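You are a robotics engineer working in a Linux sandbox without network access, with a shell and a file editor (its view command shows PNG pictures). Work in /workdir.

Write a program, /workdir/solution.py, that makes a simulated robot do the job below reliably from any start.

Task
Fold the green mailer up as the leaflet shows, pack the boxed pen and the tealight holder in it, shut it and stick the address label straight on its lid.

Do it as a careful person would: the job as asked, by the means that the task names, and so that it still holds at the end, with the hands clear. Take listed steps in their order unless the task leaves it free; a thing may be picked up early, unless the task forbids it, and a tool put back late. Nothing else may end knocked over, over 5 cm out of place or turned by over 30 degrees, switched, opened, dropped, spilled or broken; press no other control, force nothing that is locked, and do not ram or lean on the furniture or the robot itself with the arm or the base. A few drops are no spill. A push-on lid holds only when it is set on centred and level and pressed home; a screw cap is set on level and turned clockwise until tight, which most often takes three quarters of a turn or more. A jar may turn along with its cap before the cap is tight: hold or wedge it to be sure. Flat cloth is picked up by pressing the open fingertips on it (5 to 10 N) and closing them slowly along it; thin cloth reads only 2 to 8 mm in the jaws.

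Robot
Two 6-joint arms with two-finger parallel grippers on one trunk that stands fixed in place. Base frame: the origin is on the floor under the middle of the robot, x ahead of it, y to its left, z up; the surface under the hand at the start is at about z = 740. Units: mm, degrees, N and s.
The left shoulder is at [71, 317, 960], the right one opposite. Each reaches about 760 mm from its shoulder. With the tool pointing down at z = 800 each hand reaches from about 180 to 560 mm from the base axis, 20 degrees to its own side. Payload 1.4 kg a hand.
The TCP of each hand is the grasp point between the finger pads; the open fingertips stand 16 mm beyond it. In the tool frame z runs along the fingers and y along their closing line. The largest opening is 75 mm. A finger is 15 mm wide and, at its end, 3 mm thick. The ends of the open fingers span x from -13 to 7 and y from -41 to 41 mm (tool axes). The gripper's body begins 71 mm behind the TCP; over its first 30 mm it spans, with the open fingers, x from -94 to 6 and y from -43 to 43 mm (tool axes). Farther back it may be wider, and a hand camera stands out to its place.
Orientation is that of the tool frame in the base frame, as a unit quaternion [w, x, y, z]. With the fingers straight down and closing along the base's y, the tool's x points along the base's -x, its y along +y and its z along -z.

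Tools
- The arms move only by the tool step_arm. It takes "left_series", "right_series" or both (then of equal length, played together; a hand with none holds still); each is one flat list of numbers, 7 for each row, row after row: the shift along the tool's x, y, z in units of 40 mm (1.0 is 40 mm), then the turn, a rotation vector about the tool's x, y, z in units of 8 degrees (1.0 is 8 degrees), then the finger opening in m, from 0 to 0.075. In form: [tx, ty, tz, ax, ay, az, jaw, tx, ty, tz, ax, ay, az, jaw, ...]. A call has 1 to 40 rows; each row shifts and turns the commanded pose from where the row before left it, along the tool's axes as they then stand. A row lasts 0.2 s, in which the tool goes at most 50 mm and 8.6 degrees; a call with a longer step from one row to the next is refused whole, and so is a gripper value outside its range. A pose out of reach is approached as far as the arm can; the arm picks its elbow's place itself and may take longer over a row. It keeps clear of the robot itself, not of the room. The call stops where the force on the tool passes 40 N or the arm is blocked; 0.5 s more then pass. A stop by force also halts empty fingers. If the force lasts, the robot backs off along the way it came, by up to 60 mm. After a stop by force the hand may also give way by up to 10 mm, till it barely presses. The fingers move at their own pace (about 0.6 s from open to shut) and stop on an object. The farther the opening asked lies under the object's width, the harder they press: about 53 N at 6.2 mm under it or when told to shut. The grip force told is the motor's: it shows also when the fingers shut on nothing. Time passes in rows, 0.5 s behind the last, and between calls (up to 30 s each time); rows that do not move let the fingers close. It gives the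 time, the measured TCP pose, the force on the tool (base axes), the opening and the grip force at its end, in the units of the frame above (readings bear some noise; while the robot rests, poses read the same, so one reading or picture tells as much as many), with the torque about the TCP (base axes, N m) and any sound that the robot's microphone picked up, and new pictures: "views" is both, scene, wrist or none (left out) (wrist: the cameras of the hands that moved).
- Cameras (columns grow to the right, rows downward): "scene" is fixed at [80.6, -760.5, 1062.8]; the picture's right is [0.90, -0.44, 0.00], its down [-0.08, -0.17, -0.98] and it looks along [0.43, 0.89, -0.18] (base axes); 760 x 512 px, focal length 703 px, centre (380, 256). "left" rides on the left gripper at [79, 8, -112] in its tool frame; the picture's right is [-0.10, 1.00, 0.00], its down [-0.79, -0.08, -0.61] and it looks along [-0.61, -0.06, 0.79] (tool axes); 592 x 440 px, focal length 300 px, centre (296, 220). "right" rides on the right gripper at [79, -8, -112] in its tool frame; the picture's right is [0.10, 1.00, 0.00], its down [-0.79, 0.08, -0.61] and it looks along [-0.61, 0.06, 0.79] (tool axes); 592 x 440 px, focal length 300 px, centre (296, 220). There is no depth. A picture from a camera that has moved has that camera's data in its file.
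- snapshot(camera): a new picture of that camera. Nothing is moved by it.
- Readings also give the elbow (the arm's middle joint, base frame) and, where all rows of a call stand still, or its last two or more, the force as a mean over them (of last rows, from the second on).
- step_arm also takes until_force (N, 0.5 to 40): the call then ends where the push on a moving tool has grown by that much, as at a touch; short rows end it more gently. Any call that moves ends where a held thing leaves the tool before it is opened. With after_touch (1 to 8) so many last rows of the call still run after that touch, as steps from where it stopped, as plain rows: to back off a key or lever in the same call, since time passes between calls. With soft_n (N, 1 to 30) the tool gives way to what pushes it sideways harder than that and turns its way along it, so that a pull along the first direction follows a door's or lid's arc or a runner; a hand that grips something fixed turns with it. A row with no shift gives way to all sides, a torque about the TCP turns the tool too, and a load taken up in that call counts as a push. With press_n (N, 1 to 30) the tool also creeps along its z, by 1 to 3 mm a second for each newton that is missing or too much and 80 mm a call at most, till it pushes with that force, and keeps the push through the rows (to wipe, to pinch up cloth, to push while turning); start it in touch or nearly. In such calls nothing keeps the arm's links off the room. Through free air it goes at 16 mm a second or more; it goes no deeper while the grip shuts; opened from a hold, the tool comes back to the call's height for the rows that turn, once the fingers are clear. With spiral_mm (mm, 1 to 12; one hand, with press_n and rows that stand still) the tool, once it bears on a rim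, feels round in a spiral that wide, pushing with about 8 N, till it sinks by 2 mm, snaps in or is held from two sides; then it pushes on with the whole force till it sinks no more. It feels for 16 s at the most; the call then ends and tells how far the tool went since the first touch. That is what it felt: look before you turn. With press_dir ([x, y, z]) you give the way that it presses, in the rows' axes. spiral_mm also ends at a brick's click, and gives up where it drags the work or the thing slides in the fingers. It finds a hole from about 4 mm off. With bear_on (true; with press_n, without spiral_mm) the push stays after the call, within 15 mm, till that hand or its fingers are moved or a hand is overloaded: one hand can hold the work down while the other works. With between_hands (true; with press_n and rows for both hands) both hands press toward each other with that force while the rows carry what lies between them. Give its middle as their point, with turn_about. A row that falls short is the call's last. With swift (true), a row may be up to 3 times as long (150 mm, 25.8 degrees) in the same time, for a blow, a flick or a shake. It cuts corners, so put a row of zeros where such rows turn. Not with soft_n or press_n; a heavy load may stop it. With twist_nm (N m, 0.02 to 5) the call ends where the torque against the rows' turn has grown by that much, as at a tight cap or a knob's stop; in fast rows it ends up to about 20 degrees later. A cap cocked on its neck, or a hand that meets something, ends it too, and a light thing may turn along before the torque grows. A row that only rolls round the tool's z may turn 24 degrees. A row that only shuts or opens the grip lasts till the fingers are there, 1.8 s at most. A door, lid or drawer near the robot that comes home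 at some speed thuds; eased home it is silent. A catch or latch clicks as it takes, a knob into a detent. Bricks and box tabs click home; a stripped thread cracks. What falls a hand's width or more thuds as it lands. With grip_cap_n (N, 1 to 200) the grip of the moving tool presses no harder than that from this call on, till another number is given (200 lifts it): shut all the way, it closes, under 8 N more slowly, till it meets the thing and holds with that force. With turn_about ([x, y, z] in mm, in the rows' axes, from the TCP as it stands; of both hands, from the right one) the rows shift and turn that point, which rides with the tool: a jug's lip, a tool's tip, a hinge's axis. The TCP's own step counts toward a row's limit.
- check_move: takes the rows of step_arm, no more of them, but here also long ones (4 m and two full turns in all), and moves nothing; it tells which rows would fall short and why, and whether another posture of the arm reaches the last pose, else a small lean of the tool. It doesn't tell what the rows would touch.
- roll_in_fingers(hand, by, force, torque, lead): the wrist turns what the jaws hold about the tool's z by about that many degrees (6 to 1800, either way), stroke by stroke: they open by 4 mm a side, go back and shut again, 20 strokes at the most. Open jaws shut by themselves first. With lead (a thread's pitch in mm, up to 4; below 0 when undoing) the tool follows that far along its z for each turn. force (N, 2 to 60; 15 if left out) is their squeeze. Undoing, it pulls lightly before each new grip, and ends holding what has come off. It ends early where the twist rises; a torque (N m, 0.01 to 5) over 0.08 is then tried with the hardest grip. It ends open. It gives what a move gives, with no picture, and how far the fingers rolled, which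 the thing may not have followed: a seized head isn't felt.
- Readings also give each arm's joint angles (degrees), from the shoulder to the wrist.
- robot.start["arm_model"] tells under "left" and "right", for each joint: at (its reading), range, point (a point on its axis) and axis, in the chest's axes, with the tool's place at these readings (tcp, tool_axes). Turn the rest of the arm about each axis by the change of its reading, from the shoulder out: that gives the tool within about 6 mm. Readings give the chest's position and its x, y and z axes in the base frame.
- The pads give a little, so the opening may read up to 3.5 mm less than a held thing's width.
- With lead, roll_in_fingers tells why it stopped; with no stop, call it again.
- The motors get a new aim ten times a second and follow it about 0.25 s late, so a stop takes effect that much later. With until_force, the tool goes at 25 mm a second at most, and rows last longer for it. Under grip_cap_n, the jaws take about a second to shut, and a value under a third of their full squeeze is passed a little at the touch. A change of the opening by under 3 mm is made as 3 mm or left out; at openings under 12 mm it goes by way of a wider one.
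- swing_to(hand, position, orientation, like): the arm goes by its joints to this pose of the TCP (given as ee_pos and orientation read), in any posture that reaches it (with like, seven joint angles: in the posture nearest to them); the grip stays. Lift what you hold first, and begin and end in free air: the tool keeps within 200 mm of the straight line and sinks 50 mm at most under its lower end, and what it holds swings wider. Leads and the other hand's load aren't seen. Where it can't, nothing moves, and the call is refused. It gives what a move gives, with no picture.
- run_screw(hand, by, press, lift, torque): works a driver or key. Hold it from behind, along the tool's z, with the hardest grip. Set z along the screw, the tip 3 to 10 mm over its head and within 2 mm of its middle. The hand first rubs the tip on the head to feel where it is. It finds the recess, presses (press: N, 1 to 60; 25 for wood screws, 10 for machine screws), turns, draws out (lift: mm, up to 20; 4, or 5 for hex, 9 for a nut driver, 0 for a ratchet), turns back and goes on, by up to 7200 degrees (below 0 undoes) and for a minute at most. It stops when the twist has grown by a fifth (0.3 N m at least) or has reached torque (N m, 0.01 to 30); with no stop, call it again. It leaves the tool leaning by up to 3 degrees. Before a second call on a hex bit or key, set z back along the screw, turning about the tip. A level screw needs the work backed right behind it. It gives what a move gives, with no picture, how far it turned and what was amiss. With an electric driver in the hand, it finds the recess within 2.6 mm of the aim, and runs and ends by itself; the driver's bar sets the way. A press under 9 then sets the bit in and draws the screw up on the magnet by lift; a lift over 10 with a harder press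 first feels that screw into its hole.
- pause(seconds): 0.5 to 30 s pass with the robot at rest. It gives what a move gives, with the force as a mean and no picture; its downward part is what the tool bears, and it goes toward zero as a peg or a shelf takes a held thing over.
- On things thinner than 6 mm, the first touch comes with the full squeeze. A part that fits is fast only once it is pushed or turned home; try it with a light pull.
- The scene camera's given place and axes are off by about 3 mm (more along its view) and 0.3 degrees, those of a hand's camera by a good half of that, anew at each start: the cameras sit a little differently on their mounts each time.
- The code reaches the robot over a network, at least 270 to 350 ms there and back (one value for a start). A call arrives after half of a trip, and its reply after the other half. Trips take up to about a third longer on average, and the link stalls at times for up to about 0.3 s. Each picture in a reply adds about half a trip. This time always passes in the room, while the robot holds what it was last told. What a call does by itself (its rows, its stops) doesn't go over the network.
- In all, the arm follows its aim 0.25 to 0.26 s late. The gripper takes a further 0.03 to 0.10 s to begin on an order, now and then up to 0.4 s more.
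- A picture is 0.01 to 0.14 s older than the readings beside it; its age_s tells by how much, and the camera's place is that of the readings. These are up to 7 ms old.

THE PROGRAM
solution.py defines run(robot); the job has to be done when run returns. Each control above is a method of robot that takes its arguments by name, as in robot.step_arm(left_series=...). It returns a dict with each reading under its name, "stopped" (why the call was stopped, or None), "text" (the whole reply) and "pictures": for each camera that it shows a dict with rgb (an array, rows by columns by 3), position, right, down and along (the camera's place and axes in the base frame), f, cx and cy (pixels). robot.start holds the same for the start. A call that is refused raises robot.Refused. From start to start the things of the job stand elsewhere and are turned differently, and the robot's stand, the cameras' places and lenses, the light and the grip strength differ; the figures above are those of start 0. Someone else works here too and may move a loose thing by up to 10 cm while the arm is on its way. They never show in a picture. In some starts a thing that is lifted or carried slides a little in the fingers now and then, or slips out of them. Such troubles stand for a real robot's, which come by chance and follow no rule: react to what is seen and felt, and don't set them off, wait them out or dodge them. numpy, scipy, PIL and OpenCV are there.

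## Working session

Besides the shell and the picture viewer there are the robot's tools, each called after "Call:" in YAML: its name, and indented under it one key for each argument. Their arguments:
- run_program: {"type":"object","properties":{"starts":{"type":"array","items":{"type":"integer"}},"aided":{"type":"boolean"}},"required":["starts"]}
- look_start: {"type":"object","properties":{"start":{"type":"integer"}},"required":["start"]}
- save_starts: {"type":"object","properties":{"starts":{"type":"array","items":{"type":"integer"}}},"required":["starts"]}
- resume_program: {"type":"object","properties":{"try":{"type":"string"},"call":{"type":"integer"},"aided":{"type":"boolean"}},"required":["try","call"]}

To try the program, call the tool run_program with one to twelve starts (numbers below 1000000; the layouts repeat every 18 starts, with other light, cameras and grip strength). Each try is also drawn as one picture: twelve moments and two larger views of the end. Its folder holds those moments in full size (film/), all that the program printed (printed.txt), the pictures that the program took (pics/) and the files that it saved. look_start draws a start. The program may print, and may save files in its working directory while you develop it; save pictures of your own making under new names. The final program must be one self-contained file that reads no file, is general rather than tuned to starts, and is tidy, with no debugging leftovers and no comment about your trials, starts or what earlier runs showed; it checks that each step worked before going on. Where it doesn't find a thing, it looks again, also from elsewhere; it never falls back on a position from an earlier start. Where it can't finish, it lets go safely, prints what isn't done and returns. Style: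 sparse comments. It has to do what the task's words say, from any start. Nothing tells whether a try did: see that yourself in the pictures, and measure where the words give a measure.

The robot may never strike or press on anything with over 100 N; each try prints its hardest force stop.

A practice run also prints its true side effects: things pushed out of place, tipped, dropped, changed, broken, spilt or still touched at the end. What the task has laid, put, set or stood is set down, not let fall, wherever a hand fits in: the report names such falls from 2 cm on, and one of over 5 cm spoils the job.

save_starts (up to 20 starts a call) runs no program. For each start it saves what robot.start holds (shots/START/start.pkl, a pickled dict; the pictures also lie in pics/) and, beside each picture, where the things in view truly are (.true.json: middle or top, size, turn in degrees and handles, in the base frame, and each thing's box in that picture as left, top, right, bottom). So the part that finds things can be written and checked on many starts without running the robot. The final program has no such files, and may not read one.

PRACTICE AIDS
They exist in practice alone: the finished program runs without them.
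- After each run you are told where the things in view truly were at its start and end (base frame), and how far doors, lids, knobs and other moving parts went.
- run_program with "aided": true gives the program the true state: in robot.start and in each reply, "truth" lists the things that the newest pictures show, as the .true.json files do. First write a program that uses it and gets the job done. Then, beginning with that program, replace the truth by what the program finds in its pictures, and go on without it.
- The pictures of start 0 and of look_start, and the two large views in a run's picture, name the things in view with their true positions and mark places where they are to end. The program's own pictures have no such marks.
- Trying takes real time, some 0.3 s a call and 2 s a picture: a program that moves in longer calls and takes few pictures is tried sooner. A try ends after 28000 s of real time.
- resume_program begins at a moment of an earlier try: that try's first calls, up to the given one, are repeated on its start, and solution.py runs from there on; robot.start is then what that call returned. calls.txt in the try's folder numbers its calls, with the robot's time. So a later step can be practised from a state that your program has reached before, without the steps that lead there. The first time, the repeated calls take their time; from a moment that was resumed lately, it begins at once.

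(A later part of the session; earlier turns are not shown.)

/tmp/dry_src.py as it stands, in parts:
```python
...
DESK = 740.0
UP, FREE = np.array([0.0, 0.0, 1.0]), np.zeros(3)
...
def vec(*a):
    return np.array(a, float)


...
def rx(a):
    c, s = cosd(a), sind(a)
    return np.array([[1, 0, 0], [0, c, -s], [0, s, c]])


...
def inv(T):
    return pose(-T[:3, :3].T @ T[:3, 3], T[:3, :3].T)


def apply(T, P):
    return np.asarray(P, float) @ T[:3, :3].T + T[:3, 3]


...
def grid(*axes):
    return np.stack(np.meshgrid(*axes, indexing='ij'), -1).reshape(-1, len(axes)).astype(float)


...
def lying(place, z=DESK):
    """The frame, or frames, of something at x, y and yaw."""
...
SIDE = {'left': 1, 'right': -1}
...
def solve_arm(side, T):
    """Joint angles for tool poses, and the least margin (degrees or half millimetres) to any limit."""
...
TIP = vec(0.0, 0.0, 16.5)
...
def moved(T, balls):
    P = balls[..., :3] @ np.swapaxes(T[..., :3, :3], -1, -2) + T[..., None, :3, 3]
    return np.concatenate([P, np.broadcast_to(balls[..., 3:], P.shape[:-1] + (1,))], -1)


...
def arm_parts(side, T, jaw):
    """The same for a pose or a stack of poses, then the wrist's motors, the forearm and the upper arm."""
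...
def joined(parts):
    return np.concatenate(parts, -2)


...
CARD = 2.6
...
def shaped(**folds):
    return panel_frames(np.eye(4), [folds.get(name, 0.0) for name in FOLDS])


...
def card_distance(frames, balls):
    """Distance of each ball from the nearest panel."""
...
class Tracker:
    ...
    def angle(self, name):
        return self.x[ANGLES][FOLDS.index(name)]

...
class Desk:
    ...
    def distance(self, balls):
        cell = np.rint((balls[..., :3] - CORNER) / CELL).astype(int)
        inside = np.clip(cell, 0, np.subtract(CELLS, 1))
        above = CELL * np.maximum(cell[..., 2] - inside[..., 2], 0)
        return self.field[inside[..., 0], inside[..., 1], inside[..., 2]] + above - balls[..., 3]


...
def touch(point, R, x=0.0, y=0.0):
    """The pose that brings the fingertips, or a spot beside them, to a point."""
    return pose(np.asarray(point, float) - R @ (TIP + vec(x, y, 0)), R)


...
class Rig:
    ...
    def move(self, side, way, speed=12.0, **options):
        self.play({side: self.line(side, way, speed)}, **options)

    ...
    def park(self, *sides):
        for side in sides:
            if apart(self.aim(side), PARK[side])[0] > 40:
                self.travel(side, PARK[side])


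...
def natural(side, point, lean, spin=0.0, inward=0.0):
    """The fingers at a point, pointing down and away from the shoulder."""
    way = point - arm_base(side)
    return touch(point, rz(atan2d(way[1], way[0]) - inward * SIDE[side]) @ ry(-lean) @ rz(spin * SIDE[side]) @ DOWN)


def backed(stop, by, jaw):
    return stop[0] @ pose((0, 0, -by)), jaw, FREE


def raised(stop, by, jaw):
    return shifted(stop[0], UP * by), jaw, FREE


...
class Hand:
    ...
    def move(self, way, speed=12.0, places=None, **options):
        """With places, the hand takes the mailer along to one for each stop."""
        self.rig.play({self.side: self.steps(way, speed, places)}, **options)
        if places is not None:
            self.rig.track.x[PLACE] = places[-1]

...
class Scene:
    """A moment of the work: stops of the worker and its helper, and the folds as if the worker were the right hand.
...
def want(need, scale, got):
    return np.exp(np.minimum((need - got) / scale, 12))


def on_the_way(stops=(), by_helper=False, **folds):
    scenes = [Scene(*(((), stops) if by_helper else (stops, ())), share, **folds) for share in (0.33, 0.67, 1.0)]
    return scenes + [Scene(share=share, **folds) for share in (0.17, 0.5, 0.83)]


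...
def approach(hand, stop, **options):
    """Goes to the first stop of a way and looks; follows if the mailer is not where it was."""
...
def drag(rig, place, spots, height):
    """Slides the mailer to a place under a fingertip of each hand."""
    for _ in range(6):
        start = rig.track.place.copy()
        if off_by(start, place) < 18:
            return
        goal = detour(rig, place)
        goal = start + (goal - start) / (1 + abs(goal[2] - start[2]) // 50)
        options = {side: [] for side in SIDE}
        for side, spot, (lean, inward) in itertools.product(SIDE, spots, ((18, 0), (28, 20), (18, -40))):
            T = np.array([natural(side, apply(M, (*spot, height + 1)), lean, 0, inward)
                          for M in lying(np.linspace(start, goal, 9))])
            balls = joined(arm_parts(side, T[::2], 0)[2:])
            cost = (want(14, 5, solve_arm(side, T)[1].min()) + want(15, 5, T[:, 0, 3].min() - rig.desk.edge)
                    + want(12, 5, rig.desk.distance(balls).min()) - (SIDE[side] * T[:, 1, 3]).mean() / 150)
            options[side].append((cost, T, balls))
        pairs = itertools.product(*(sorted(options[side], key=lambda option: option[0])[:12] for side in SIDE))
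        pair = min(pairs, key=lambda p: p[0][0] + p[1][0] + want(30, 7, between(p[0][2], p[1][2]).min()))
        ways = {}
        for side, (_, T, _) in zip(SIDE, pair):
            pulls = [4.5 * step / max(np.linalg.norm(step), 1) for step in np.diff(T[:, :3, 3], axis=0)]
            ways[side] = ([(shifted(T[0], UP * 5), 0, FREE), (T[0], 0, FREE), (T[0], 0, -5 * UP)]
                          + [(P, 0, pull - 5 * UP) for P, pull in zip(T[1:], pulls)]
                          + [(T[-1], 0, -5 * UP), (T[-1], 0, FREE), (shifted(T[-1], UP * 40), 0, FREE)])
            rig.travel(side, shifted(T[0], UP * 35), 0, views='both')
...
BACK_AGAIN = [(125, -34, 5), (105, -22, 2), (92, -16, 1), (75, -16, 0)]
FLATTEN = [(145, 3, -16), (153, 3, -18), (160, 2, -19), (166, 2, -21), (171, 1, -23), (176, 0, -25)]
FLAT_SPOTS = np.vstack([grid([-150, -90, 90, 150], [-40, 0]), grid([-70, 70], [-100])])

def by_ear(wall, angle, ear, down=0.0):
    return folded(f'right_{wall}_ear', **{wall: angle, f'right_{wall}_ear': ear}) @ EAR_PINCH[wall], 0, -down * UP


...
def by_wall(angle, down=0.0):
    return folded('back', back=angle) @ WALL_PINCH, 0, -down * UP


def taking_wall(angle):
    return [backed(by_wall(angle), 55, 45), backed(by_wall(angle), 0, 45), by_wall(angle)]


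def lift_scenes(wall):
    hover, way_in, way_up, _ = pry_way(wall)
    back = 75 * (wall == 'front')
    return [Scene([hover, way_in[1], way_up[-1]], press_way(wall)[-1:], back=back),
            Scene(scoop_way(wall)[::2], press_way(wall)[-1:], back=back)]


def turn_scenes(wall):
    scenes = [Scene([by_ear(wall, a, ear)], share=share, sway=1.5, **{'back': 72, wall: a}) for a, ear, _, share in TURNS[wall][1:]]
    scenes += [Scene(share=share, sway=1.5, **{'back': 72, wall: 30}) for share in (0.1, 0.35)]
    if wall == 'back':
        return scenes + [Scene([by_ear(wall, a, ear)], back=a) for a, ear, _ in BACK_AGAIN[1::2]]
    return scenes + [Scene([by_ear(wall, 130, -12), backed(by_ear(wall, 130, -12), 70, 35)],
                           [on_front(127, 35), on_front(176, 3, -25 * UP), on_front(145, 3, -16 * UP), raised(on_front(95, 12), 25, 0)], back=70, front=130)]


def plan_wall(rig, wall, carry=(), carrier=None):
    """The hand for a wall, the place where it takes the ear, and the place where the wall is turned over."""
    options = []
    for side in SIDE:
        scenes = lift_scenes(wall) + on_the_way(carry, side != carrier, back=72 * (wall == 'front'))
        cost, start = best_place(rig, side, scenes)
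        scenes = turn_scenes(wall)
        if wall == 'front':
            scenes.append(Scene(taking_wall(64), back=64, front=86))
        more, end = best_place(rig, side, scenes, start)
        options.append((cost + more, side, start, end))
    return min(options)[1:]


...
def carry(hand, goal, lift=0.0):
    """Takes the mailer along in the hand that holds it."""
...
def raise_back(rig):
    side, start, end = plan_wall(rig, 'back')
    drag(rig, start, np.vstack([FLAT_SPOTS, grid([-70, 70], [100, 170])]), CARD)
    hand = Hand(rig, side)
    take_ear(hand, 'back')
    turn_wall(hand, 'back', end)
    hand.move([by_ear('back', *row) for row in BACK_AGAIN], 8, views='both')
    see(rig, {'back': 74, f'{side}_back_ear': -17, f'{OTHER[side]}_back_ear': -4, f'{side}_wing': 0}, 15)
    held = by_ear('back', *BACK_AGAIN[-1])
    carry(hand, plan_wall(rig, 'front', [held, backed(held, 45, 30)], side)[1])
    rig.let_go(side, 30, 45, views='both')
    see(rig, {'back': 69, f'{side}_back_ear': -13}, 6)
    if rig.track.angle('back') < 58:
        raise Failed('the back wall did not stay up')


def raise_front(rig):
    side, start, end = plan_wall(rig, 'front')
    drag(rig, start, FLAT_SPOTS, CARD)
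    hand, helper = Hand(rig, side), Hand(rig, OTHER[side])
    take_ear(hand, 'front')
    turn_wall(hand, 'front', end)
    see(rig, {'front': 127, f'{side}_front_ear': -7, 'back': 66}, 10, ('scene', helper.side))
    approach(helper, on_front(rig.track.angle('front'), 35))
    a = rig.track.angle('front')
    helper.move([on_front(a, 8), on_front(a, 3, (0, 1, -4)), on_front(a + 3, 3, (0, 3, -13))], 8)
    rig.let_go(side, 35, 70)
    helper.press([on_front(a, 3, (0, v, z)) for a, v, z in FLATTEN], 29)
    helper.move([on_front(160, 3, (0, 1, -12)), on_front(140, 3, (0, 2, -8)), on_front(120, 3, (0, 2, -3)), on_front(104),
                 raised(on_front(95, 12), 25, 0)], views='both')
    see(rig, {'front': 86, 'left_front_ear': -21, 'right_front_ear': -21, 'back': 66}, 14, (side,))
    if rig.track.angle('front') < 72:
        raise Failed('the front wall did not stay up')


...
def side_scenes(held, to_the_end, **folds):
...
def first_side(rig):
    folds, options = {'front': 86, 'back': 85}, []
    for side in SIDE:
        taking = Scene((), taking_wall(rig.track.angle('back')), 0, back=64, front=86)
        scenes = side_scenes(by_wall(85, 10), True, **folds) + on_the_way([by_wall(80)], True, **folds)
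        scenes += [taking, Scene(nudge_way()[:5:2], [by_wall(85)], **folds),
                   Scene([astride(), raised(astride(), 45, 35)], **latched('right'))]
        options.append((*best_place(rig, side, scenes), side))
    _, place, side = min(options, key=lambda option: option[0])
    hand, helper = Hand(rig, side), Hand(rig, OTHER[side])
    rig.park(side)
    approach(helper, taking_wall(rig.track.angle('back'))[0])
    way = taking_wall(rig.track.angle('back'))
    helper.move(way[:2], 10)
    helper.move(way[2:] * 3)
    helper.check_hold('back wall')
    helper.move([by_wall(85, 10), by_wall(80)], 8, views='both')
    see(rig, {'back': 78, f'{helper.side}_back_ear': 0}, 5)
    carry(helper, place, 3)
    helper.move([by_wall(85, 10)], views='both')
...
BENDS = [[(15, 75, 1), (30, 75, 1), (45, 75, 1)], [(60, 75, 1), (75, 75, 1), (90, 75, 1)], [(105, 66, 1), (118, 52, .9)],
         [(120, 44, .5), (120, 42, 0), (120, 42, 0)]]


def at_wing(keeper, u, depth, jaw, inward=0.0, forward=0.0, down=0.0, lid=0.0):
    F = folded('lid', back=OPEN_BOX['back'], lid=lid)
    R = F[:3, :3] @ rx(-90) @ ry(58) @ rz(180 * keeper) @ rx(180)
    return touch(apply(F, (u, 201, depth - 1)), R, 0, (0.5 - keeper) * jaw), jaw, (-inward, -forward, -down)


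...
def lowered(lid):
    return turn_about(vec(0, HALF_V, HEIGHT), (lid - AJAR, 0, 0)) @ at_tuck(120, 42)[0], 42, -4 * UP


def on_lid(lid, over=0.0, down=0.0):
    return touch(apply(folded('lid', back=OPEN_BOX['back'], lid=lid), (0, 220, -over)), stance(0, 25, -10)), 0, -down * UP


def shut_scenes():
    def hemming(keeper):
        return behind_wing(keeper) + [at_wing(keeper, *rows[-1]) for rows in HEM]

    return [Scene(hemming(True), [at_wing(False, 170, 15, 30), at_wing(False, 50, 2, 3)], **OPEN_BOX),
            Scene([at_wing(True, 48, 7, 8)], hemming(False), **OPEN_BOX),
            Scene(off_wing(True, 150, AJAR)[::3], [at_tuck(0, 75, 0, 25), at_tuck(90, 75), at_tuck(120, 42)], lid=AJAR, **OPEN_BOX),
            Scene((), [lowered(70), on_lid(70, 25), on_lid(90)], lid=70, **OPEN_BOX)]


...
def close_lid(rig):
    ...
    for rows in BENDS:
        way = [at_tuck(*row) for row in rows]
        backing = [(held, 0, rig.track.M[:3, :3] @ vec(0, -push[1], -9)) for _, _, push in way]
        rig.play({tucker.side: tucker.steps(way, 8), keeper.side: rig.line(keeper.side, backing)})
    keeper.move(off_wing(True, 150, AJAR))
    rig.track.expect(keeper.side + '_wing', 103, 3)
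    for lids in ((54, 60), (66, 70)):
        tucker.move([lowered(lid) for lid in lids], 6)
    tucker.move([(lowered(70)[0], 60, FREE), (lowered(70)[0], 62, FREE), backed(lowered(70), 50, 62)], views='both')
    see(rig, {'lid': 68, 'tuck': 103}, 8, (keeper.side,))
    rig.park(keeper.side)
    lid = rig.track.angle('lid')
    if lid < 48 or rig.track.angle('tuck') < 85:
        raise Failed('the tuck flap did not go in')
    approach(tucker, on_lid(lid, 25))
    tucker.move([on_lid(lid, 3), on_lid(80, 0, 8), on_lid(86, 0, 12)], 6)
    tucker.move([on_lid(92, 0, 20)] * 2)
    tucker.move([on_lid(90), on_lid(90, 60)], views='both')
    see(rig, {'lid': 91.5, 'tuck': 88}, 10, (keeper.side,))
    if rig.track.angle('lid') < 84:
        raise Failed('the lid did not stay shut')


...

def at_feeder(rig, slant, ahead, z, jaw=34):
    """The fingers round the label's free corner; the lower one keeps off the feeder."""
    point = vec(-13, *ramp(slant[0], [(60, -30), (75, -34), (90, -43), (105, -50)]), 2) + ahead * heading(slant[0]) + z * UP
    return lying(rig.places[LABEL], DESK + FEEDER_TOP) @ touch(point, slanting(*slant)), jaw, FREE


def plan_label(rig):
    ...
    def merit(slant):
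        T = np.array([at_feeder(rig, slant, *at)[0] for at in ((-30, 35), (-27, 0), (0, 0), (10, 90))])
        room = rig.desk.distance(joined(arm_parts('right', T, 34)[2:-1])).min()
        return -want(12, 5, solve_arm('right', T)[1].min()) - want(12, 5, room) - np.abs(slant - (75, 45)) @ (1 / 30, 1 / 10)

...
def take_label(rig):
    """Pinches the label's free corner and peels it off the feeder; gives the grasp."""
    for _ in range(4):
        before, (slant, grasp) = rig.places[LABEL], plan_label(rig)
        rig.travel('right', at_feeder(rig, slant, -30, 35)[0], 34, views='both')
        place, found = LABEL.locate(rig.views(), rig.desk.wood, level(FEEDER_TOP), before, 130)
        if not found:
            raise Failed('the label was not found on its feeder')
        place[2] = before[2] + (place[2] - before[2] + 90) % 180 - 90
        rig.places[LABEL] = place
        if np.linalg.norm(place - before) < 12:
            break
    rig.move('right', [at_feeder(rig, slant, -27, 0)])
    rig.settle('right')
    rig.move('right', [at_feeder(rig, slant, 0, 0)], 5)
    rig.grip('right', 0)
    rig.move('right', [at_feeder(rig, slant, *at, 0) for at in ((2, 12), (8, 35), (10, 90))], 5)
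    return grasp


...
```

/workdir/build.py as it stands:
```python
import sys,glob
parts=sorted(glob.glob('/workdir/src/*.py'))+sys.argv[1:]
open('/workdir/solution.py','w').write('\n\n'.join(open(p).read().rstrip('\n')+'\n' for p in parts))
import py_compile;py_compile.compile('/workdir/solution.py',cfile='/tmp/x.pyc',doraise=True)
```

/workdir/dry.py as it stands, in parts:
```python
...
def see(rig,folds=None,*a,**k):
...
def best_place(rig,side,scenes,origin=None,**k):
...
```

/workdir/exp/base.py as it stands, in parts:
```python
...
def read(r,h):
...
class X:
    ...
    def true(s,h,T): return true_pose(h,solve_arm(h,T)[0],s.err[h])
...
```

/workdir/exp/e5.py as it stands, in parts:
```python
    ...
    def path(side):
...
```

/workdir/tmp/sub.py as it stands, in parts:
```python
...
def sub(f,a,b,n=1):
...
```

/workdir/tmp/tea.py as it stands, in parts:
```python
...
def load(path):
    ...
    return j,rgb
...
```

```bash
cd /workdir && cat src/36_things.py; cat tr.py | head -40
```

```text
# ---------------------------------------------------------------- the things on the desk

TRAY_TOP, FEEDER_TOP = 9.0, 75.0


def level(height):
    return pose(UP * (DESK + height))


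def soft(x):
    return np.clip(x, 0, 1)


def paleness(off, light):
    """Grey, and not much darker than this."""
    red, yellow, green = np.moveaxis(off, -1, 0)
    return soft((green - yellow - light) / 0.3) * soft((-0.04 - red) / 0.06) * soft((red + 0.45) / 0.1)


def plan_view(views, images, P):
    """The images' mean at a square grid of points; steep views count most."""
    total, count = 3e-5, 1e-4
    for view, image in zip(views, images):
        px, ray = view.pixel(P), view.T[:3, 3] - P
        weight = (ray[:, 2] ** 2 / (ray * ray).sum(1)) ** 3 * sample(view.clear, px)
        total, count = total + weight * sample(image, px), count + weight
    return np.float32(total / count).reshape(int(len(P) ** 0.5), -1)


class Thing:
    """Known by the colour of its top against a band round it; half is half its length and width, or its radius."""

    def __init__(self, name, half, height, least, likeness):
        self.name, self.half, self.height, self.least, self.likeness = name, vec(*half), height, least, likeness
        self.round = len(half) == 1

    def template(self, yaw, step):
        count = int((np.linalg.norm(self.half) + 10) / step)
        P = grid(*[step * np.arange(-count, count + 1)] * 2) @ rz(yaw)[:2, :2]
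        beyond = np.linalg.norm(P, axis=1) - self.half if self.round else (np.abs(P) - self.half).max(1)
        inside = soft(0.5 - beyond / 3)
        band, rim = soft(0.5 - (beyond - 8) / 3) - inside, inside * soft(0.5 + (beyond + 8) / 3)
        return np.float32((inside / inside.sum() + rim / rim.sum()) / 2 - band / band.sum()).reshape(2 * count + 1, -1)

    def locate(self, views, wood, plane, near, reach, shown=1.0):
        """The place (x, y, yaw) of its top in a plane, and whether it is there; only this share of it need show."""
        images = [np.float32(self.likeness(tint(view.rgb) - wood[view.name])) for view in views]
        place, yaws = vec(*near[:2], 0), np.arange(-180, 0, 7.5)
        for reach, step in ((reach, 3.0), (6, 0.75)):
            span = np.arange(-1, 1, step / (reach + self.half.max() + 24)) * (reach + self.half.max() + 24)
            P = grid(place[0] + span, place[1] + span, [0])
            plan, best = plan_view(views, images, apply(plane, P)), 0.0
            if not self.round:
                plan = cv2.morphologyEx(plan, cv2.MORPH_CLOSE, np.ones((2 * int(7 / step) + 1,) * 2))
            for yaw in [0.0] if self.round else yaws:
                score = cv2.filter2D(plan, -1, self.template(yaw, step), borderType=cv2.BORDER_CONSTANT)
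                if score.max() > best:
                    best, place = score.max(), vec(*P[score.argmax(), :2], yaw)
            yaws = place[2] + np.arange(-6, 6.1, 0.5)
        return place, best > self.least * shown


PEN = Thing('boxed pen', (67.5, 20), 17, 0.38, lambda off: soft((-0.44 - off[..., 1]) / 0.16))
TEALIGHT = Thing('tealight holder', (18.5,), 20, 0.52, lambda off: (paleness(off, -0.6) - soft(off[..., 0] / 0.1 + 0.2)) / 2)
LABEL = Thing('address label', (32, 43), 0, 0.58, lambda off: paleness(off, 0))
TRAY = Thing('tray', (81, 96), 0, 0.4, lambda off: soft((-0.06 - off[..., 0]) / 0.08) * soft((off[..., 0] + 0.62) / 0.1))


def stock(views, desk):
    """Finds the things, and enters them in the map of the desk."""
    places = {}
    for thing, foot in ((PEN, TRAY_TOP), (TEALIGHT, TRAY_TOP), (TRAY, TRAY_TOP), (LABEL, FEEDER_TOP)):
        near, reach = (places[PEN], 110) if thing is TRAY else ((450, 0), 620)
        places[thing], found = thing.locate(views, desk.wood, level(foot + thing.height), near, reach)
        if not found:
            raise Failed(f'the {thing.name} was not found')
    ahead, behind = desk.distance(moved(lying(places[LABEL]), np.array([(0, -70, 20, 0), (0, 70, 20, 0)])))
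    places[LABEL][2] += 180 * (ahead < behind)
    sizes = {PEN: (68, 20, 28), TEALIGHT: (26, 26, 29), TRAY: (85, 100, TRAY_TOP), LABEL: (32, 43, FEEDER_TOP)}
    desk.furnish([(lying(places[thing]), vec(*half)) for thing, half in sizes.items()]
                 + [(lying(places[LABEL]) @ pose((0, 40, 0)), vec(60, 59, FEEDER_TOP))])
    return places
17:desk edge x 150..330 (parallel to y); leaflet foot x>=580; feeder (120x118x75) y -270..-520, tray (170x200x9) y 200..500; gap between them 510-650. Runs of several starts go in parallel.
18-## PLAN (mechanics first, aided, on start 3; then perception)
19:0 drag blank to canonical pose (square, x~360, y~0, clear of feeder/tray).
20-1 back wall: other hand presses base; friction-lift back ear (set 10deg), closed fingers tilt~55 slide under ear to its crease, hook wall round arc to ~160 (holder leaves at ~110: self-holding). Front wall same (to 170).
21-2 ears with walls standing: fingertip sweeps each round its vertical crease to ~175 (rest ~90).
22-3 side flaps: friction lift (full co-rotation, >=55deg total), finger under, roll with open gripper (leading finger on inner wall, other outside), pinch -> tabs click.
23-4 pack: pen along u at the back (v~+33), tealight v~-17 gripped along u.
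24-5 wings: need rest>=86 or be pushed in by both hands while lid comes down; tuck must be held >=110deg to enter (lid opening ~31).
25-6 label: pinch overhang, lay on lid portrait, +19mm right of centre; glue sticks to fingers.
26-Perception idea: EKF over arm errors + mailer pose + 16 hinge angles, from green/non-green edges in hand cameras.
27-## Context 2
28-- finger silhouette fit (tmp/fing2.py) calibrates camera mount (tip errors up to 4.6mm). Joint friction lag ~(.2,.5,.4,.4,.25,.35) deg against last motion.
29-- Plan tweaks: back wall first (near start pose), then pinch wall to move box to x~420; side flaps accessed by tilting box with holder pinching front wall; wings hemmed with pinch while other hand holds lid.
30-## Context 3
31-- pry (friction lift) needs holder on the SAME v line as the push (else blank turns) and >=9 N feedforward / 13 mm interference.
--
--
92:- latch with jaw 0 + cap 17, lean 7, palm press: 12/12 (run 084). Footing cost was too flat (blank was driven into feeder/tray) -> steep now + detour() for drags.
93-- tmp/lab.py: logged(run), rebuild(run,d) give a rig from a logged look.
94:- run 085 (2,4,5,6,11,13): 2 pen not reachable after tray was moved; 4 force stop + lost track after tuck; 5 no reach at front ear; 6 right hand blocked on feeder taking back wall; 11 tuck did not go in; 13 force stop at feeder.
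"""tr.py run start [from [to]] : compact view of a trace."""
import sys,re
L=open('/workdir/runs/%03d_start%s/trace.txt'%(int(sys.argv[1]),sys.argv[2])).read().split('\n');a=int(sys.argv[3]) if len(sys.argv)>3 else 0;b=int(sys.argv[4]) if len(sys.argv)>4 else 9999;n=0
for l in L:
    m=re.match(r'(\d+) (\w+)',l)
    if m: n=int(m[1])
    if not a<=n<=b or 'stops so far' in l or 'MOVED' in l and n>160 and ('pen' in l or 'tea' in l or 'address' in l): continue
    l=re.sub(r' [LR][ti]=\d+/\d+','',l)
    if m and m[2] in('approach','settle','park') and '=' not in l and 'tilt' not in l: continue
    if l.startswith('   see') and '=' not in l and '>' not in l:
        e=[float(x) for x in re.search(r'\[(.*)\]',l)[1].split()]
        if max(map(abs,e))<3: continue
    print(re.sub(r' \d\.\ds| g0(?= )','',l)[:170].replace('plan plan_','').rstrip())
```

```bash
cd /workdir && cat src/10_kin.py; ls; ls runs 2>/dev/null | tail -5
```

```text
# ---------------------------------------------------------------- arm geometry

DOWN = np.diag([-1.0, 1.0, -1.0])
SIDE = {'left': 1, 'right': -1}
SHOULDER_Z = 960.0
UPPER, FORE, FORE_BEND = 264.0, np.hypot(245.0, 60.0), atan2d(60.0, 245.0)
WRIST_TO_TCP = vec(44.0, 0.0, 166.3)
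LIMITS = np.array([[-140, 140], [-88, 118], [14, 175], [-88, 88], [-88, 88], [-118, 118]], float)


def arm_base(side):
    return vec(60.0, 300.0 * SIDE[side], SHOULDER_Z)


def chain(side, q):
    """Tool pose, and a point and the axis of each joint."""
    R0 = rz(q[0])
    p0 = arm_base(side)
    p1 = p0 + R0 @ vec(20, 0, 0)
    p2 = p1 + R0 @ ry(q[1]) @ vec(0, 0, UPPER)
    p3 = p2 + R0 @ ry(q[1] + q[2] - 90) @ vec(245, 0, 60)
    R3 = R0 @ ry(q[1] + q[2] + q[3] - 180)
    p4 = p3 + R3 @ vec(0, 0, -74)
    R4 = R3 @ rx(q[4])
    R = R4 @ rz(q[5]) @ DOWN
    axes = np.array([UP, R0[:, 1], R0[:, 1], R0[:, 1], R3[:, 0], R4[:, 2]])
    return pose(p4 + R @ WRIST_TO_TCP, R), np.array([p0, p1, p2, p3, p4, p4]), axes


def solve_arm(side, T):
    """Joint angles for tool poses, and the least margin (degrees or half millimetres) to any limit."""
    x, y, z = np.moveaxis(T[..., :3, 3] - T[..., :3, :3] @ WRIST_TO_TCP - arm_base(side), -1, 0)
    yaw, M = atan2d(y, x), np.moveaxis(T[..., :3, :3] @ DOWN, (-2, -1), (0, 1))
    ahead, beside = cosd(yaw) * M[0] + sind(yaw) * M[1], cosd(yaw) * M[1] - sind(yaw) * M[0]
    pitch, spin = atan2d(ahead[2], M[2, 2]), atan2d(beside[0], beside[1])
    roll = -np.degrees(np.arcsin(np.clip(beside[2], -1, 1)))
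    r, h = np.hypot(x, y) - 20 + 74 * sind(pitch), z + 74 * cosd(pitch)
    d = np.hypot(r, h)
    bend = np.degrees(np.arccos(np.clip((d * d - UPPER ** 2 - FORE ** 2) / (2 * UPPER * FORE), -1, 1)))
    shoulder = atan2d(r, h) - atan2d(FORE * sind(bend), UPPER + FORE * cosd(bend))
    elbow = bend + FORE_BEND
    q = np.stack([yaw, shoulder, elbow, pitch + 180 - shoulder - elbow, roll, spin], -1)
    slack = np.minimum(q - LIMITS[:, 0], LIMITS[:, 1] - q)
    slack[..., 2] = np.minimum(LIMITS[2, 1] - elbow, (UPPER + FORE - d) / 2)
    return q, slack.min(-1)


# Errors of the readings: joint offsets, give under gravity, tool offset, base offset.
ERROR_SPREAD = vec(2, 2, 2, 3, 2, 2, .001, .1, .15, .5, .6, .1, 4, 4, 4, .5, .5, .5, 9, 9, 6, .7, .7, .7)


def true_pose(side, q, error):
    T, points, axes = chain(side, q)
    masses = ((1, (points[1] + points[2]) / 2, 1.3), (2, (points[2] + points[3]) / 2, 1.0),
              (3, (points[3] + points[4]) / 2, 0.45), (4, points[4], 0.4), (5, apply(T, (-40, 0, -90)), 0.7))
    torque = np.zeros(6)
    for last, centre, mass in masses:
        lever = centre - points[:last + 1]
        torque[:last + 1] += (axes[:last + 1, 1] * lever[:, 0] - axes[:last + 1, 0] * lever[:, 1]) * mass * 0.00981
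    base = pose(arm_base(side))
    mount = base @ pose(error[18:21], rot(error[21:24])) @ inv(base)
    return mount @ chain(side, q + error[:6] + error[6:12] * torque)[0] @ pose(error[12:15], rot(error[15:18]))


def joints_for(side, T, error):
    """The joint readings at which the tool is truly at T, and their margin."""
    aim = T
    for _ in range(3):
        aim = aim @ inv(true_pose(side, solve_arm(side, aim)[0], error)) @ T
    return solve_arm(side, aim)


def read_pose(reply, side):
    w, x, y, z = reply[side + '_orientation']
    return pose(reply[side + '_ee_pos'], Rotation.from_quat([x, y, z, w]).as_matrix())


# ---------------------------------------------------------------- shape of a hand

TIP = vec(0.0, 0.0, 16.5)
# Cuts through a finger: z, its two ends in x, its thickness.
FINGER = np.array([[16, -6, 6, 3], [0, -19, 6, 5], [-13, -31, 6, 7.5], [-35, -55, 6, 17], [-52, -88, 6, 23],
                   [-68, -94, 6, 23]], float)


def finger_points(jaw, sign):
    points = []
    for z in np.arange(16, -70, -7.0):
        back, front, thick = (np.interp(-z, -FINGER[:, 0], FINGER[:, k]) for k in (1, 2, 3))
        for x in np.linspace(back, front, 2 + int((front - back) / 14)):
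            points += [(x, sign * jaw / 2, z), (x, sign * (jaw / 2 + thick), z)]
    return np.array(points)


def rod(a, b, radius):
    count = 2 + int(np.linalg.norm(np.subtract(a, b), axis=-1).max() / max(radius, 10) * 1.2)
    line = np.linspace(a, b, count, axis=-2)
    return np.concatenate([line, np.full(line.shape[:-1] + (1,), radius)], -1)


def moved(T, balls):
    P = balls[..., :3] @ np.swapaxes(T[..., :3, :3], -1, -2) + T[..., None, :3, 3]
    return np.concatenate([P, np.broadcast_to(balls[..., 3:], P.shape[:-1] + (1,))], -1)


def between(A, B):
    """The least gap between two sets of balls."""
    P, Q = A[..., :3], B[..., :3]
    squares = (P * P).sum(-1)[..., None] + (Q * Q).sum(-1)[..., None, :] - 2 * P @ np.swapaxes(Q, -1, -2)
    return (np.sqrt(np.abs(squares)) - A[..., 3:] - B[..., None, :, 3]).min((-1, -2))


@functools.lru_cache(None)
def hand_parts(side, jaw):
    """Fingers, body, wrist, boom and camera as rows of balls (x, y, z, radius) in the tool frame."""
    fingers = [finger_points(jaw, sign) for sign in (1, -1)]
    body = grid(np.linspace(-86, -4, 6), np.linspace(-38, 38, 6), [-80])
    body = np.vstack([body, grid([-72, -16], [-34, 34], [-102])])
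    camera = (85, 8 * SIDE[side], -120)
    return [np.c_[f, np.zeros(len(f))] for f in fingers] + [
        np.c_[body, np.full(len(body), 11.0)], rod((-44, 0, -112), (-44, 0, -175), 33),
        rod((-15, 2 * SIDE[side], -128), camera, 7), rod(camera, camera, 17)]


def arm_parts(side, T, jaw):
    """The same for a pose or a stack of poses, then the wrist's motors, the forearm and the upper arm."""
    q = solve_arm(side, T)[0]

    def toward(angle):
        return np.stack([sind(angle) * cosd(q[..., 0]), sind(angle) * sind(q[..., 0]), cosd(angle)], -1)

    slope, pitch = q[..., 1] + q[..., 2], q[..., 1:4].sum(-1) - 180
    wrist, shoulder = T[..., :3, 3] - T[..., :3, :3] @ WRIST_TO_TCP, arm_base(side) + 20 * toward(0 * pitch + 90)
    bend, elbow = wrist + 74 * toward(pitch), shoulder + UPPER * toward(q[..., 1])
    near, far = wrist + 50 * toward(pitch + 90), wrist + 72 * toward(pitch + 90)
    return [moved(T, part) for part in hand_parts(side, round(jaw))] + [
        rod(near, far, 36), rod(near, bend, 30), rod(wrist, bend, 38),
        rod(bend, elbow + 40 * toward(slope) + 60 * toward(slope - 90), 36), rod(elbow, shoulder, 46)]


def joined(parts):
    return np.concatenate(parts, -2)
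build.py
crop.py
dry.py
exp
mont.py
old
pics
runs
sees.py
sheet.py
shots
solution.py
src
start0
tmp
tr.py
085_start13
085_start2
085_start4
085_start5
085_start6
```

```bash
cd /workdir && python3 tr.py 85 13 268; tail -5 runs/085_start13/calls.txt | cut -c1-300; python3 - <<'E'
import json,glob
for s in (13,0):
    f=sorted(glob.glob(f'/workdir/shots/{s}/pics/*scene*.true.json'))[0]
    d=json.load(open(f))
    for t in (d if isinstance(d,list) else d.get('things',d)):
        if 'label' in t['name']: print(s,t)
E
```

```text
268 drag:1330 L e -1,1,1 F -5,-1,11 R e 0,-2,-1 F 1,2,7 dM -2,3,0
269 drag:1330 L e 7,5,2 F 3,4,6 R e -1,-6,-1 F -2,-7,5 dM -2,3,0
270 drag:1330 L e 0,1,0 F -3,0,-3 R e 1,-1,-1 F 0,0,-1 dM -2,3,0
   see drag:1332 err [ 1.8 -3.4  0.1] lid=101/91 tuck=97/88 L>-8,-9,0 R>-1,5,0
== turn the box done: call 271 t 828
272 take_label:2033 R e 1,0,-1 F 0,1,-2 g34 dM -2,3,0  lab(140,-542,75 y-42 t0)
273 take_label:2041 R e 1,1,-1 F 0,1,4 g34 dM -2,3,0  lab(140,-542,75 y-42 t0)
  ! 277 stopped in row 6 (right hand): the force on the tool passed its limit at 40 N (the readings are from after the stop); the commande FL [-0.5, -0.5, 0.6] FR [0.9, 1
277 take_label:2043 R e 0,0,0 F 0,1,0 g34 dM -2,3,0  lab(140,-542,75 y-42 t0)
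ERROR in stick on the label @277 Failed('stopped in row 6 (right hand): the force on the tool passed its limit at 40 N (the readings are from after the stop); the command

273 833.9 s step_arm
274 835.0 s step_arm
275 836.3 s step_arm
276 837.3 s step_arm
277 839.8 s step_arm
13 {'name': 'address label', 'centre': [266.0, -524.0, 815.0], 'size': [64.0, 86.0, 0.0], 'yaw': -70.0, 'tilt': 0, 'foot_top_z': [814.0, 816.0], 'box': [354, 388, 476, 453]}
0 {'name': 'address label', 'centre': [386.0, -282.0, 815.0], 'size': [64.0, 86.0, 0.0], 'yaw': -76.0, 'tilt': 0, 'foot_top_z': [814.0, 816.0], 'box': [397, 396, 523, 449]}
0 {'name': 'label feeder', 'centre': [425.0, -272.0, 777.0], 'size': [120.0, 118.0, 75.0], 'yaw': -76.0, 'tilt': 0, 'foot_top_z': [740.0, 815.0], 'box': [404, 377, 587, 512]}
```

```bash
cd /workdir && cat tmp/sub.py && cp -r src old/src_ctx_n1 && cat > /tmp/e1.py <<'E'
exec(open('tmp/sub.py').read())
sub('50_','''            T = np.array([natural(side, apply(M, (*spot, height + 1)), lean, 0, inward)
                          for M in lying(np.linspace(start, goal, 9))])
            balls = joined(arm_parts(side, T[::2], 0)[2:])
            cost = (want(14, 5, solve_arm(side, T)[1].min()) + want(15, 5, T[:, 0, 3].min() - rig.desk.edge)
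                    + want(12, 5, rig.desk.distance(balls).min()) - (SIDE[side] * T[:, 1, 3]).mean() / 150)
            options[side].append((cost, T, balls))
''','''            T = np.array([natural(side, apply(M, (*spot, height + 1)), lean, 0, inward) for M in path])
            balls = joined(arm_parts(side, T[::2], 0))
            card = card_distance(frames, moved(np.linalg.inv(path[::2]), balls))[balls[..., 2] > DESK + height + 22]
            cost = (want(14, 5, solve_arm(side, T)[1].min()) + want(15, 5, T[:, 0, 3].min() - rig.desk.edge)
                    + want(12, 5, rig.desk.distance(balls).min()) + want(9, 4, card.min()) - (SIDE[side] * T[:, 1, 3]).mean() / 150)
            options[side].append((cost, T, balls))
''')
sub('50_','''        options = {side: [] for side in SIDE}
''','''        options, path, frames = {side: [] for side in SIDE}, lying(np.linspace(start, goal, 9)), shaped(**rig.track.folds)
''')
sub('60_','''def plan_wall(rig, wall, carry=(), carrier=None):''','''def plan_wall(rig, wall):''')
sub('60_','''        scenes = lift_scenes(wall) + on_the_way(carry, side != carrier, back=72 * (wall == 'front'))
        cost, start = best_place(rig, side, scenes)
        scenes = turn_scenes(wall)
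        if wall == 'front':
            scenes.append(Scene(taking_wall(64), back=64, front=86))
        more, end = best_place(rig, side, scenes, start)
''','''        cost, start = best_place(rig, side, lift_scenes(wall) + on_the_way(back=66 * (wall == 'front')))
        more, end = best_place(rig, side, turn_scenes(wall), start)
''')
sub('60_','''    held = by_ear('back', *BACK_AGAIN[-1])
    carry(hand, plan_wall(rig, 'front', [held, backed(held, 45, 30)], side)[1])
''','')
sub('60_','''        return scenes + [Scene([by_ear(wall, a, ear)], back=a) for a, ear, _ in BACK_AGAIN[1::2]]
''','''        return scenes + [Scene([by_ear(wall, a, ear), backed(by_ear(wall, a, ear), 45 * (a < 80), 30)], back=a) for a, ear, _ in BACK_AGAIN[1::2]]
''')
sub('60_','''FLAT_SPOTS = np.vstack([grid([-150, -90, 90, 150], [-40, 0]), grid([-70, 70], [-100])])''','''FLAT_SPOTS = grid([-205, -145, -70, 70, 145, 205], [-35, 15])''')
sub('60_','''np.vstack([FLAT_SPOTS, grid([-70, 70], [100, 170])])''','''np.vstack([FLAT_SPOTS, grid([-70, 70], [-100, 100, 170])])''')
sub('60_','''    drag(rig, start, FLAT_SPOTS, CARD)''','''    drag(rig, start, np.vstack([FLAT_SPOTS, grid([-70, 70], [-100])]), CARD)''')
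sub('65_','''        taking = Scene((), taking_wall(rig.track.angle('back')), 0, back=64, front=86)
        scenes = side_scenes(by_wall(85, 10), True, **folds) + on_the_way([by_wall(80)], True, **folds)
''','''        taking = Scene((), taking_wall(rig.track.angle('back')), back=64, front=86)
        scenes = side_scenes(by_wall(85, 10), True, **folds) + on_the_way(back=64, front=86)
''')
sub('65_','''    rig.park(side)
    approach(helper, taking_wall''','''    drag(rig, place, FLAT_SPOTS, CARD)
    rig.park(side)
    approach(helper, taking_wall''')
sub('75_','''def on_lid(lid, over''','''def easing(lid, lean, jaw, down):
    """The finger on the lid stays there and presses it shut, while the other one swings off the tuck flap."""
    T = lowered(lid)[0]
    return touch(apply(T, TIP - vec(0, 21, 0)), rx(lean + 30 - lid) @ T[:3, :3], 0, -jaw / 2), jaw, -down * UP


def on_lid(lid, over''')
sub('75_','''def at_wing(keeper''','''EASING = [[(72, 28, 52, 4), (73, 15, 64, 4), (75, 4, 75, 5)], [(80, 0, 75, 8), (86, 0, 75, 12), (91, 0, 75, 15), (91, 0, 75, 15)]]


def at_wing(keeper''')
sub('75_','''(120, 42, 0)]]


EASING''','''(120, 42, 0)]]
EASING''')
sub('75_','''[lowered(70), on_lid(70, 25), on_lid(90)]''','''[lowered(70), easing(91, 0, 75, 15), on_lid(90, 60), on_lid(90, 0, 20)]''')
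sub('75_','''    tucker.move([(lowered(70)[0], 60, FREE), (lowered(70)[0], 62, FREE), backed(lowered(70), 50, 62)], views='both')
    see(rig, {'lid': 68, 'tuck': 103}, 8, (keeper.side,))
''','''    for rows in EASING:
        tucker.move([easing(*row) for row in rows], 6)
    tucker.move([easing(90, 0, 75, 0), raised(easing(90, 0, 75, 0), 60, 75)], views='both')
    see(rig, {'lid': 89, 'tuck': 90}, 8, (keeper.side,), 45)
''')
sub('75_','''    if lid < 48 or rig.track.angle('tuck') < 85:''','''    if lid < 60 or rig.track.angle('tuck') < 78:''')
sub('75_','''    tucker.move([on_lid(lid, 3), on_lid(80, 0, 8), on_lid(86, 0, 12)], 6)
''','''    tucker.move([on_lid(min(lid, 90), 3), on_lid(90, 0, 12)], 6)
''')
sub('80_','ahead, z, jaw=34):','ahead, z, jaw=26):')
sub('80_',"arm_parts('right', T, 34)","arm_parts('right', T, 26)")
sub('80_',"-30, 35)[0], 34, views","-30, 35)[0], 26, views")
E
python3 /tmp/e1.py && python3 build.py exp/dev.py && cat dry.py | head -60
```

```text
import glob as _g
def _f(f): return f if '/' in f else _g.glob('/workdir/src/'+f+'*')[0]
def sub(f,a,b,n=1):
    f=_f(f);s=open(f).read();assert s.count(a)>=1,(f,a);open(f,'w').write(s.replace(a,b) if n==0 else s.replace(a,b,n))
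def redo(f,start,end,new):
    f=_f(f);s=open(f).read();i=s.index(start);j=s.index(end,i+1) if end else len(s);open(f,'w').write(s[:i]+new+s[j:])
"""dry.py starts... : runs the stages on a perfect, blind robot with saved desk maps (reach / clearance check)."""
import sys,pickle,os,time,traceback
sys.path.insert(0,'/workdir')
src='\n\n'.join(open('/workdir/src/'+f).read() for f in sorted(os.listdir('/workdir/src')) if f.endswith('.py'));open('/tmp/dry_src.py','w').write(src)
exec(compile(src,'/tmp/dry_src.py','exec'))
np.set_printoptions(precision=0,suppress=True,linewidth=200)
NAMES=('f+','f-','body','wrist','boom','cam','motor','link','link2','fore','upper')
class Fake:
    Refused=RuntimeError
    def __init__(s):
        s.T={h:PARK[h].copy() for h in SIDE};s.jaw={h:75. for h in SIDE};s.t=0;s.start=s.reply();s.n=0;s.clear()
    def clear(s): s.low=(99,'');s.thing=(99,'');s.arms=(99,'');s.card=(99,'')
    def reply(s):
        r=dict(t=round(s.t,1),stopped=None,text='click' if any(f.name=='latch' for f in traceback.extract_stack()) else '',pictures={})
        for h in SIDE:
            q=Rotation.from_matrix(s.T[h][:3,:3]).as_quat()
            r.update({h+'_ee_pos':list(s.T[h][:3,3].round(1)),h+'_orientation':[q[3],*q[:3]],h+'_finger_gap':s.jaw[h],h+'_wrist_force':[0,0,0],h+'_grasp_force':0})
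        return r
    def step_arm(s,**k):
        st=[f for f in traceback.extract_stack() if f.filename=='/tmp/dry_src.py' and f.name not in('play','move','travel','grip','settle')];w='%s:%d'%(st[-1].name,st[-1].lineno)
        A={h:np.reshape(k[h+'_series'],(-1,7)) for h in SIDE if h+'_series' in k};n=len(list(A.values())[0]);s.n+=1
        for i in range(n):
            for h in A:
                r=A[h][i]
                if np.linalg.norm(r[:3])*40>50 or np.linalg.norm(r[3:6])*8>8.6: print('ROW TOO LONG',w,r*100)
                s.T[h]=s.T[h]@pose(r[:3]*40,rot(r[3:6]*8));s.jaw[h]=r[6]*1000;s.low=min(s.low,(solve_arm(h,s.T[h])[1],h[0]+w))
            if i%2==0 or i==n-1:
                P={h:arm_parts(h,true_pose(h,s.rig.arms[h].joints,np.zeros(24)) if i==n-1 else s.T[h],s.jaw[h]) for h in SIDE}
                for h in A:
                    for j in range(2,10):
                        s.thing=min(s.thing,(s.rig.desk.distance(P[h][j]).min(),h[0]+NAMES[j]+' '+w))
                g=between(joined(P['left'][2:]),joined(P['right'][2:]))
                if g<min(s.arms[0],30): s.arms=min((between(a,b),NAMES[i+2]+'-'+NAMES[j+2]+' '+w) for i,a in enumerate(P['left'][2:]) for j,b in enumerate(P['right'][2:]))
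        s.t+=.2*n+1;return s.reply()
    def snapshot(s,**k): return s.reply()
def see(rig,folds=None,*a,**k):
    for n,v in (folds or {}).items(): rig.track.expect(n,v,2)
spot=lambda *a:True;in_hand=lambda rig,g:g;Hand.check_hold=lambda *a:None;Rig.views=lambda s:[];Rig.snap=lambda s,*a:[];Rig.settle=lambda *a:None
_gap=Rig.gap
def gap(s,h):
    f=sys._getframe(1);return f.f_locals['width'] if f.f_code.co_name=='take' else 7 if f.f_code.co_name=='hem' else _gap(s,h)
Rig.gap=gap
LABEL.locate=lambda v,w,p,near,r:(near.copy(),True)
_bp=best_place;LOG=[]
def why(rig,side,scenes,origin,place,thr=2.5):
    return ' '.join('%s%d=%.0f'%(t.__name__[0],k,c) for k,sc in enumerate(scenes) for t in (Scene.reach,Scene.footing,Scene.things,Scene.arms) for c in [np.sum(t(sc,rig,side,lying((origin+sc.share*(place-origin))[None])))] if c>thr)
def best_place(rig,side,scenes,origin=None,**k):
    c,p=_bp(rig,side,scenes,origin,**k);LOG.append('%s%.0f%s%s'%(side[0].upper(),c,p,why(rig,side,scenes,rig.track.place if origin is None else origin,p)));return c,p
def world(s):
    d,t,th,pl=pickle.load(open('/workdir/tmp/desk%d.pkl'%s,'rb'));f=Fake();rig=f.rig=Rig(f);rig.track.x[PLACE]=t['x'][PLACE];rig.desk=Desk.__new__(Desk);rig.desk.__dict__.update(d)
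    rig.places={k:pl[k.name] for k in (PEN,TEALIGHT,LABEL,TRAY)};return f,rig
if __name__=='__main__':
  V='-v' in sys.argv
  for s in [int(a) for a in sys.argv[1:] if a[0]!='-']:
    f,rig=world(s);print('start',s,rig.track.place,'edge',rig.desk.edge);t0=time.time()
    FROM=[a[2:] for a in sys.argv if a[:2]=='--']
    if FROM:
        rig.track.x[PLACE]=max(400,rig.desk.edge+90),40,-85
        for n,v in SHUT_BOX.items(): rig.track.expect(n,v,2)
    for name,fn in STEPS[1:] if not FROM else STEPS[int(FROM[0]):]:
```

Call:
resume_program:
  try: "085_start11"
  call: 196
  aided: true

```text
start 11: the program ran to its end; ended at 709 s after 34 calls; force stops 1, the hardest at 42 N; side effects: ml box lid is still touched; picture: runs/086_start11/film.png
truly, at the start (base frame, mm): green mailer middle [393.0, -164.0, 741.0], turned -57.0 degrees; boxed pen middle [536.0, 209.0, 758.0], turned -145.0 degrees; green mailer inside top [396.0, -162.0, 743.0], turned -57.0 degrees; tealight holder middle [470.0, 273.0, 759.0], turned -147.0 degrees; address label middle [280.0, -463.0, 815.0], turned -92.0 degrees; green mailer left inner wall middle [280.0, 11.0, 741.0], turned to 0.0 degrees (shut 90.0, open 0.0); green mailer left wall top middle [300.0, -21.0, 741.0], turned to 0.0 degrees (shut 90.0, open 0.0); green mailer left back ear middle [405.0, -13.0, 741.0], turned to 0.0 degrees (shut 90.0, open 0.0); green mailer left outer wall middle [321.0, -53.0, 741.0], turned to -0.0 degrees (shut 90.0, open 0.0); green mailer left front ear middle [250.0, -112.0, 741.0], turned to -0.0 degrees (shut 90.0, open 0.0); green mailer front wall middle [314.0, -215.0, 741.0], turned to 0.0 degrees (shut 90.0, open 0.0); green mailer left lid wing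 middle [488.0, 31.0, 741.0], turned to 0.0 degrees (shut 90.0, open 0.0); order board middle [508.0, 251.0, 744.0], turned -147.0 degrees; green mailer right front ear middle [381.0, -316.0, 741.0], turned to -0.0 degrees (shut 90.0, open 0.0); green mailer back wall middle [472.0, -114.0, 741.0], turned to -0.0 degrees (shut 90.0, open 0.0); green mailer right outer wall middle [465.0, -276.0, 741.0], turned to -0.0 degrees (shut 90.0, open 0.0)
truly, at the end (base frame, mm): address label middle [280.0, -463.0, 815.0], turned -92.0 degrees; green mailer lid middle [423.0, 56.0, 808.0], turned to 91.4 degrees (shut 90.0, open 0.0); green mailer tuck flap middle [367.0, 63.0, 775.0], turned to 88.2 degrees (shut 90.0, open 0.0); green mailer front wall middle [364.0, 64.0, 776.0], turned to 89.4 degrees (shut 90.0, open 0.0); green mailer right wall top middle [411.0, -38.0, 811.0], turned to 80.8 degrees (shut 90.0, open 0.0); green mailer right lid wing middle [413.0, -29.0, 782.0], turned to 91.9 degrees (shut 90.0, open 0.0); green mailer right front ear middle [378.0, -34.0, 775.0], turned to 89.5 degrees (shut 90.0, open 0.0); green mailer right inner wall middle [411.0, -35.0, 778.0], turned to 98.5 degrees (shut 90.0, open 0.0); green mailer right outer wall middle [410.0, -42.0, 776.0], turned to 89.7 degrees (shut 90.0, open 0.0); green mailer back wall middle [481.0, 49.0, 776.0], turned to 90.9 degrees (shut 90.0, open 0.0); green mailer left lid wing middle [434.0, 137.0, 783.0], turned to 103.1 degrees (shut 90.0, open 0.0); green mailer left wall top middle [435.0, 151.0, 811.0], turned to 81.3 degrees (shut 90.0, open 0.0); green mailer left front ear middle [402.0, 155.0, 775.0], turned to 89.5 degrees (shut 90.0, open 0.0); green mailer left inner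 wall middle [434.0, 147.0, 778.0], turned to 98.1 degrees (shut 90.0, open 0.0); green mailer left outer wall middle [435.0, 154.0, 776.0], turned to 89.7 degrees (shut 90.0, open 0.0); order board middle [525.0, 265.0, 744.0], turned -149.0 degrees
truly, parts that move: green mailer left inner wall turns from 90 (shut) to 0 (open) degrees: 0 at the start, -0.1 to 110.9 on the way, 98.1 at the end; green mailer left wall top turns from 90 (shut) to 0 (open) degrees: 0 at the start, -0.2 to 99.4 on the way, 81.3 at the end; green mailer left back ear turns from 90 (shut) to 0 (open) degrees: 0 at the start, -34.6 to 170.3 on the way, 89.5 at the end; green mailer left outer wall turns from 90 (shut) to 0 (open) degrees: -0 at the start, -0.3 to 90.4 on the way, 89.7 at the end; green mailer left front ear turns from 90 (shut) to 0 (open) degrees: -0 at the start, -29.1 to 171.5 on the way, 89.5 at the end; green mailer front wall turns from 90 (shut) to 0 (open) degrees: 0 at the start, 0 to 149.8 on the way, 89.4 at the end; green mailer left lid wing turns from 90 (shut) to 0 (open) degrees: 0 at the start, 0 to 172 on the way, 103.1 at the end; green mailer right front ear turns from 90 (shut) to 0 (open) degrees: -0 at the start, -29.7 to 172 on the way, 89.5 at the end
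ERROR in shut the lid @230 Failed('stopped in row 3 (right hand): the force on the tool passed its limit at 42 N (the readings are from after the stop); the commanded pose is now the measured one') close_lid:1960 approach:1295 travel:1107 travel:1064 play:972
calls
```

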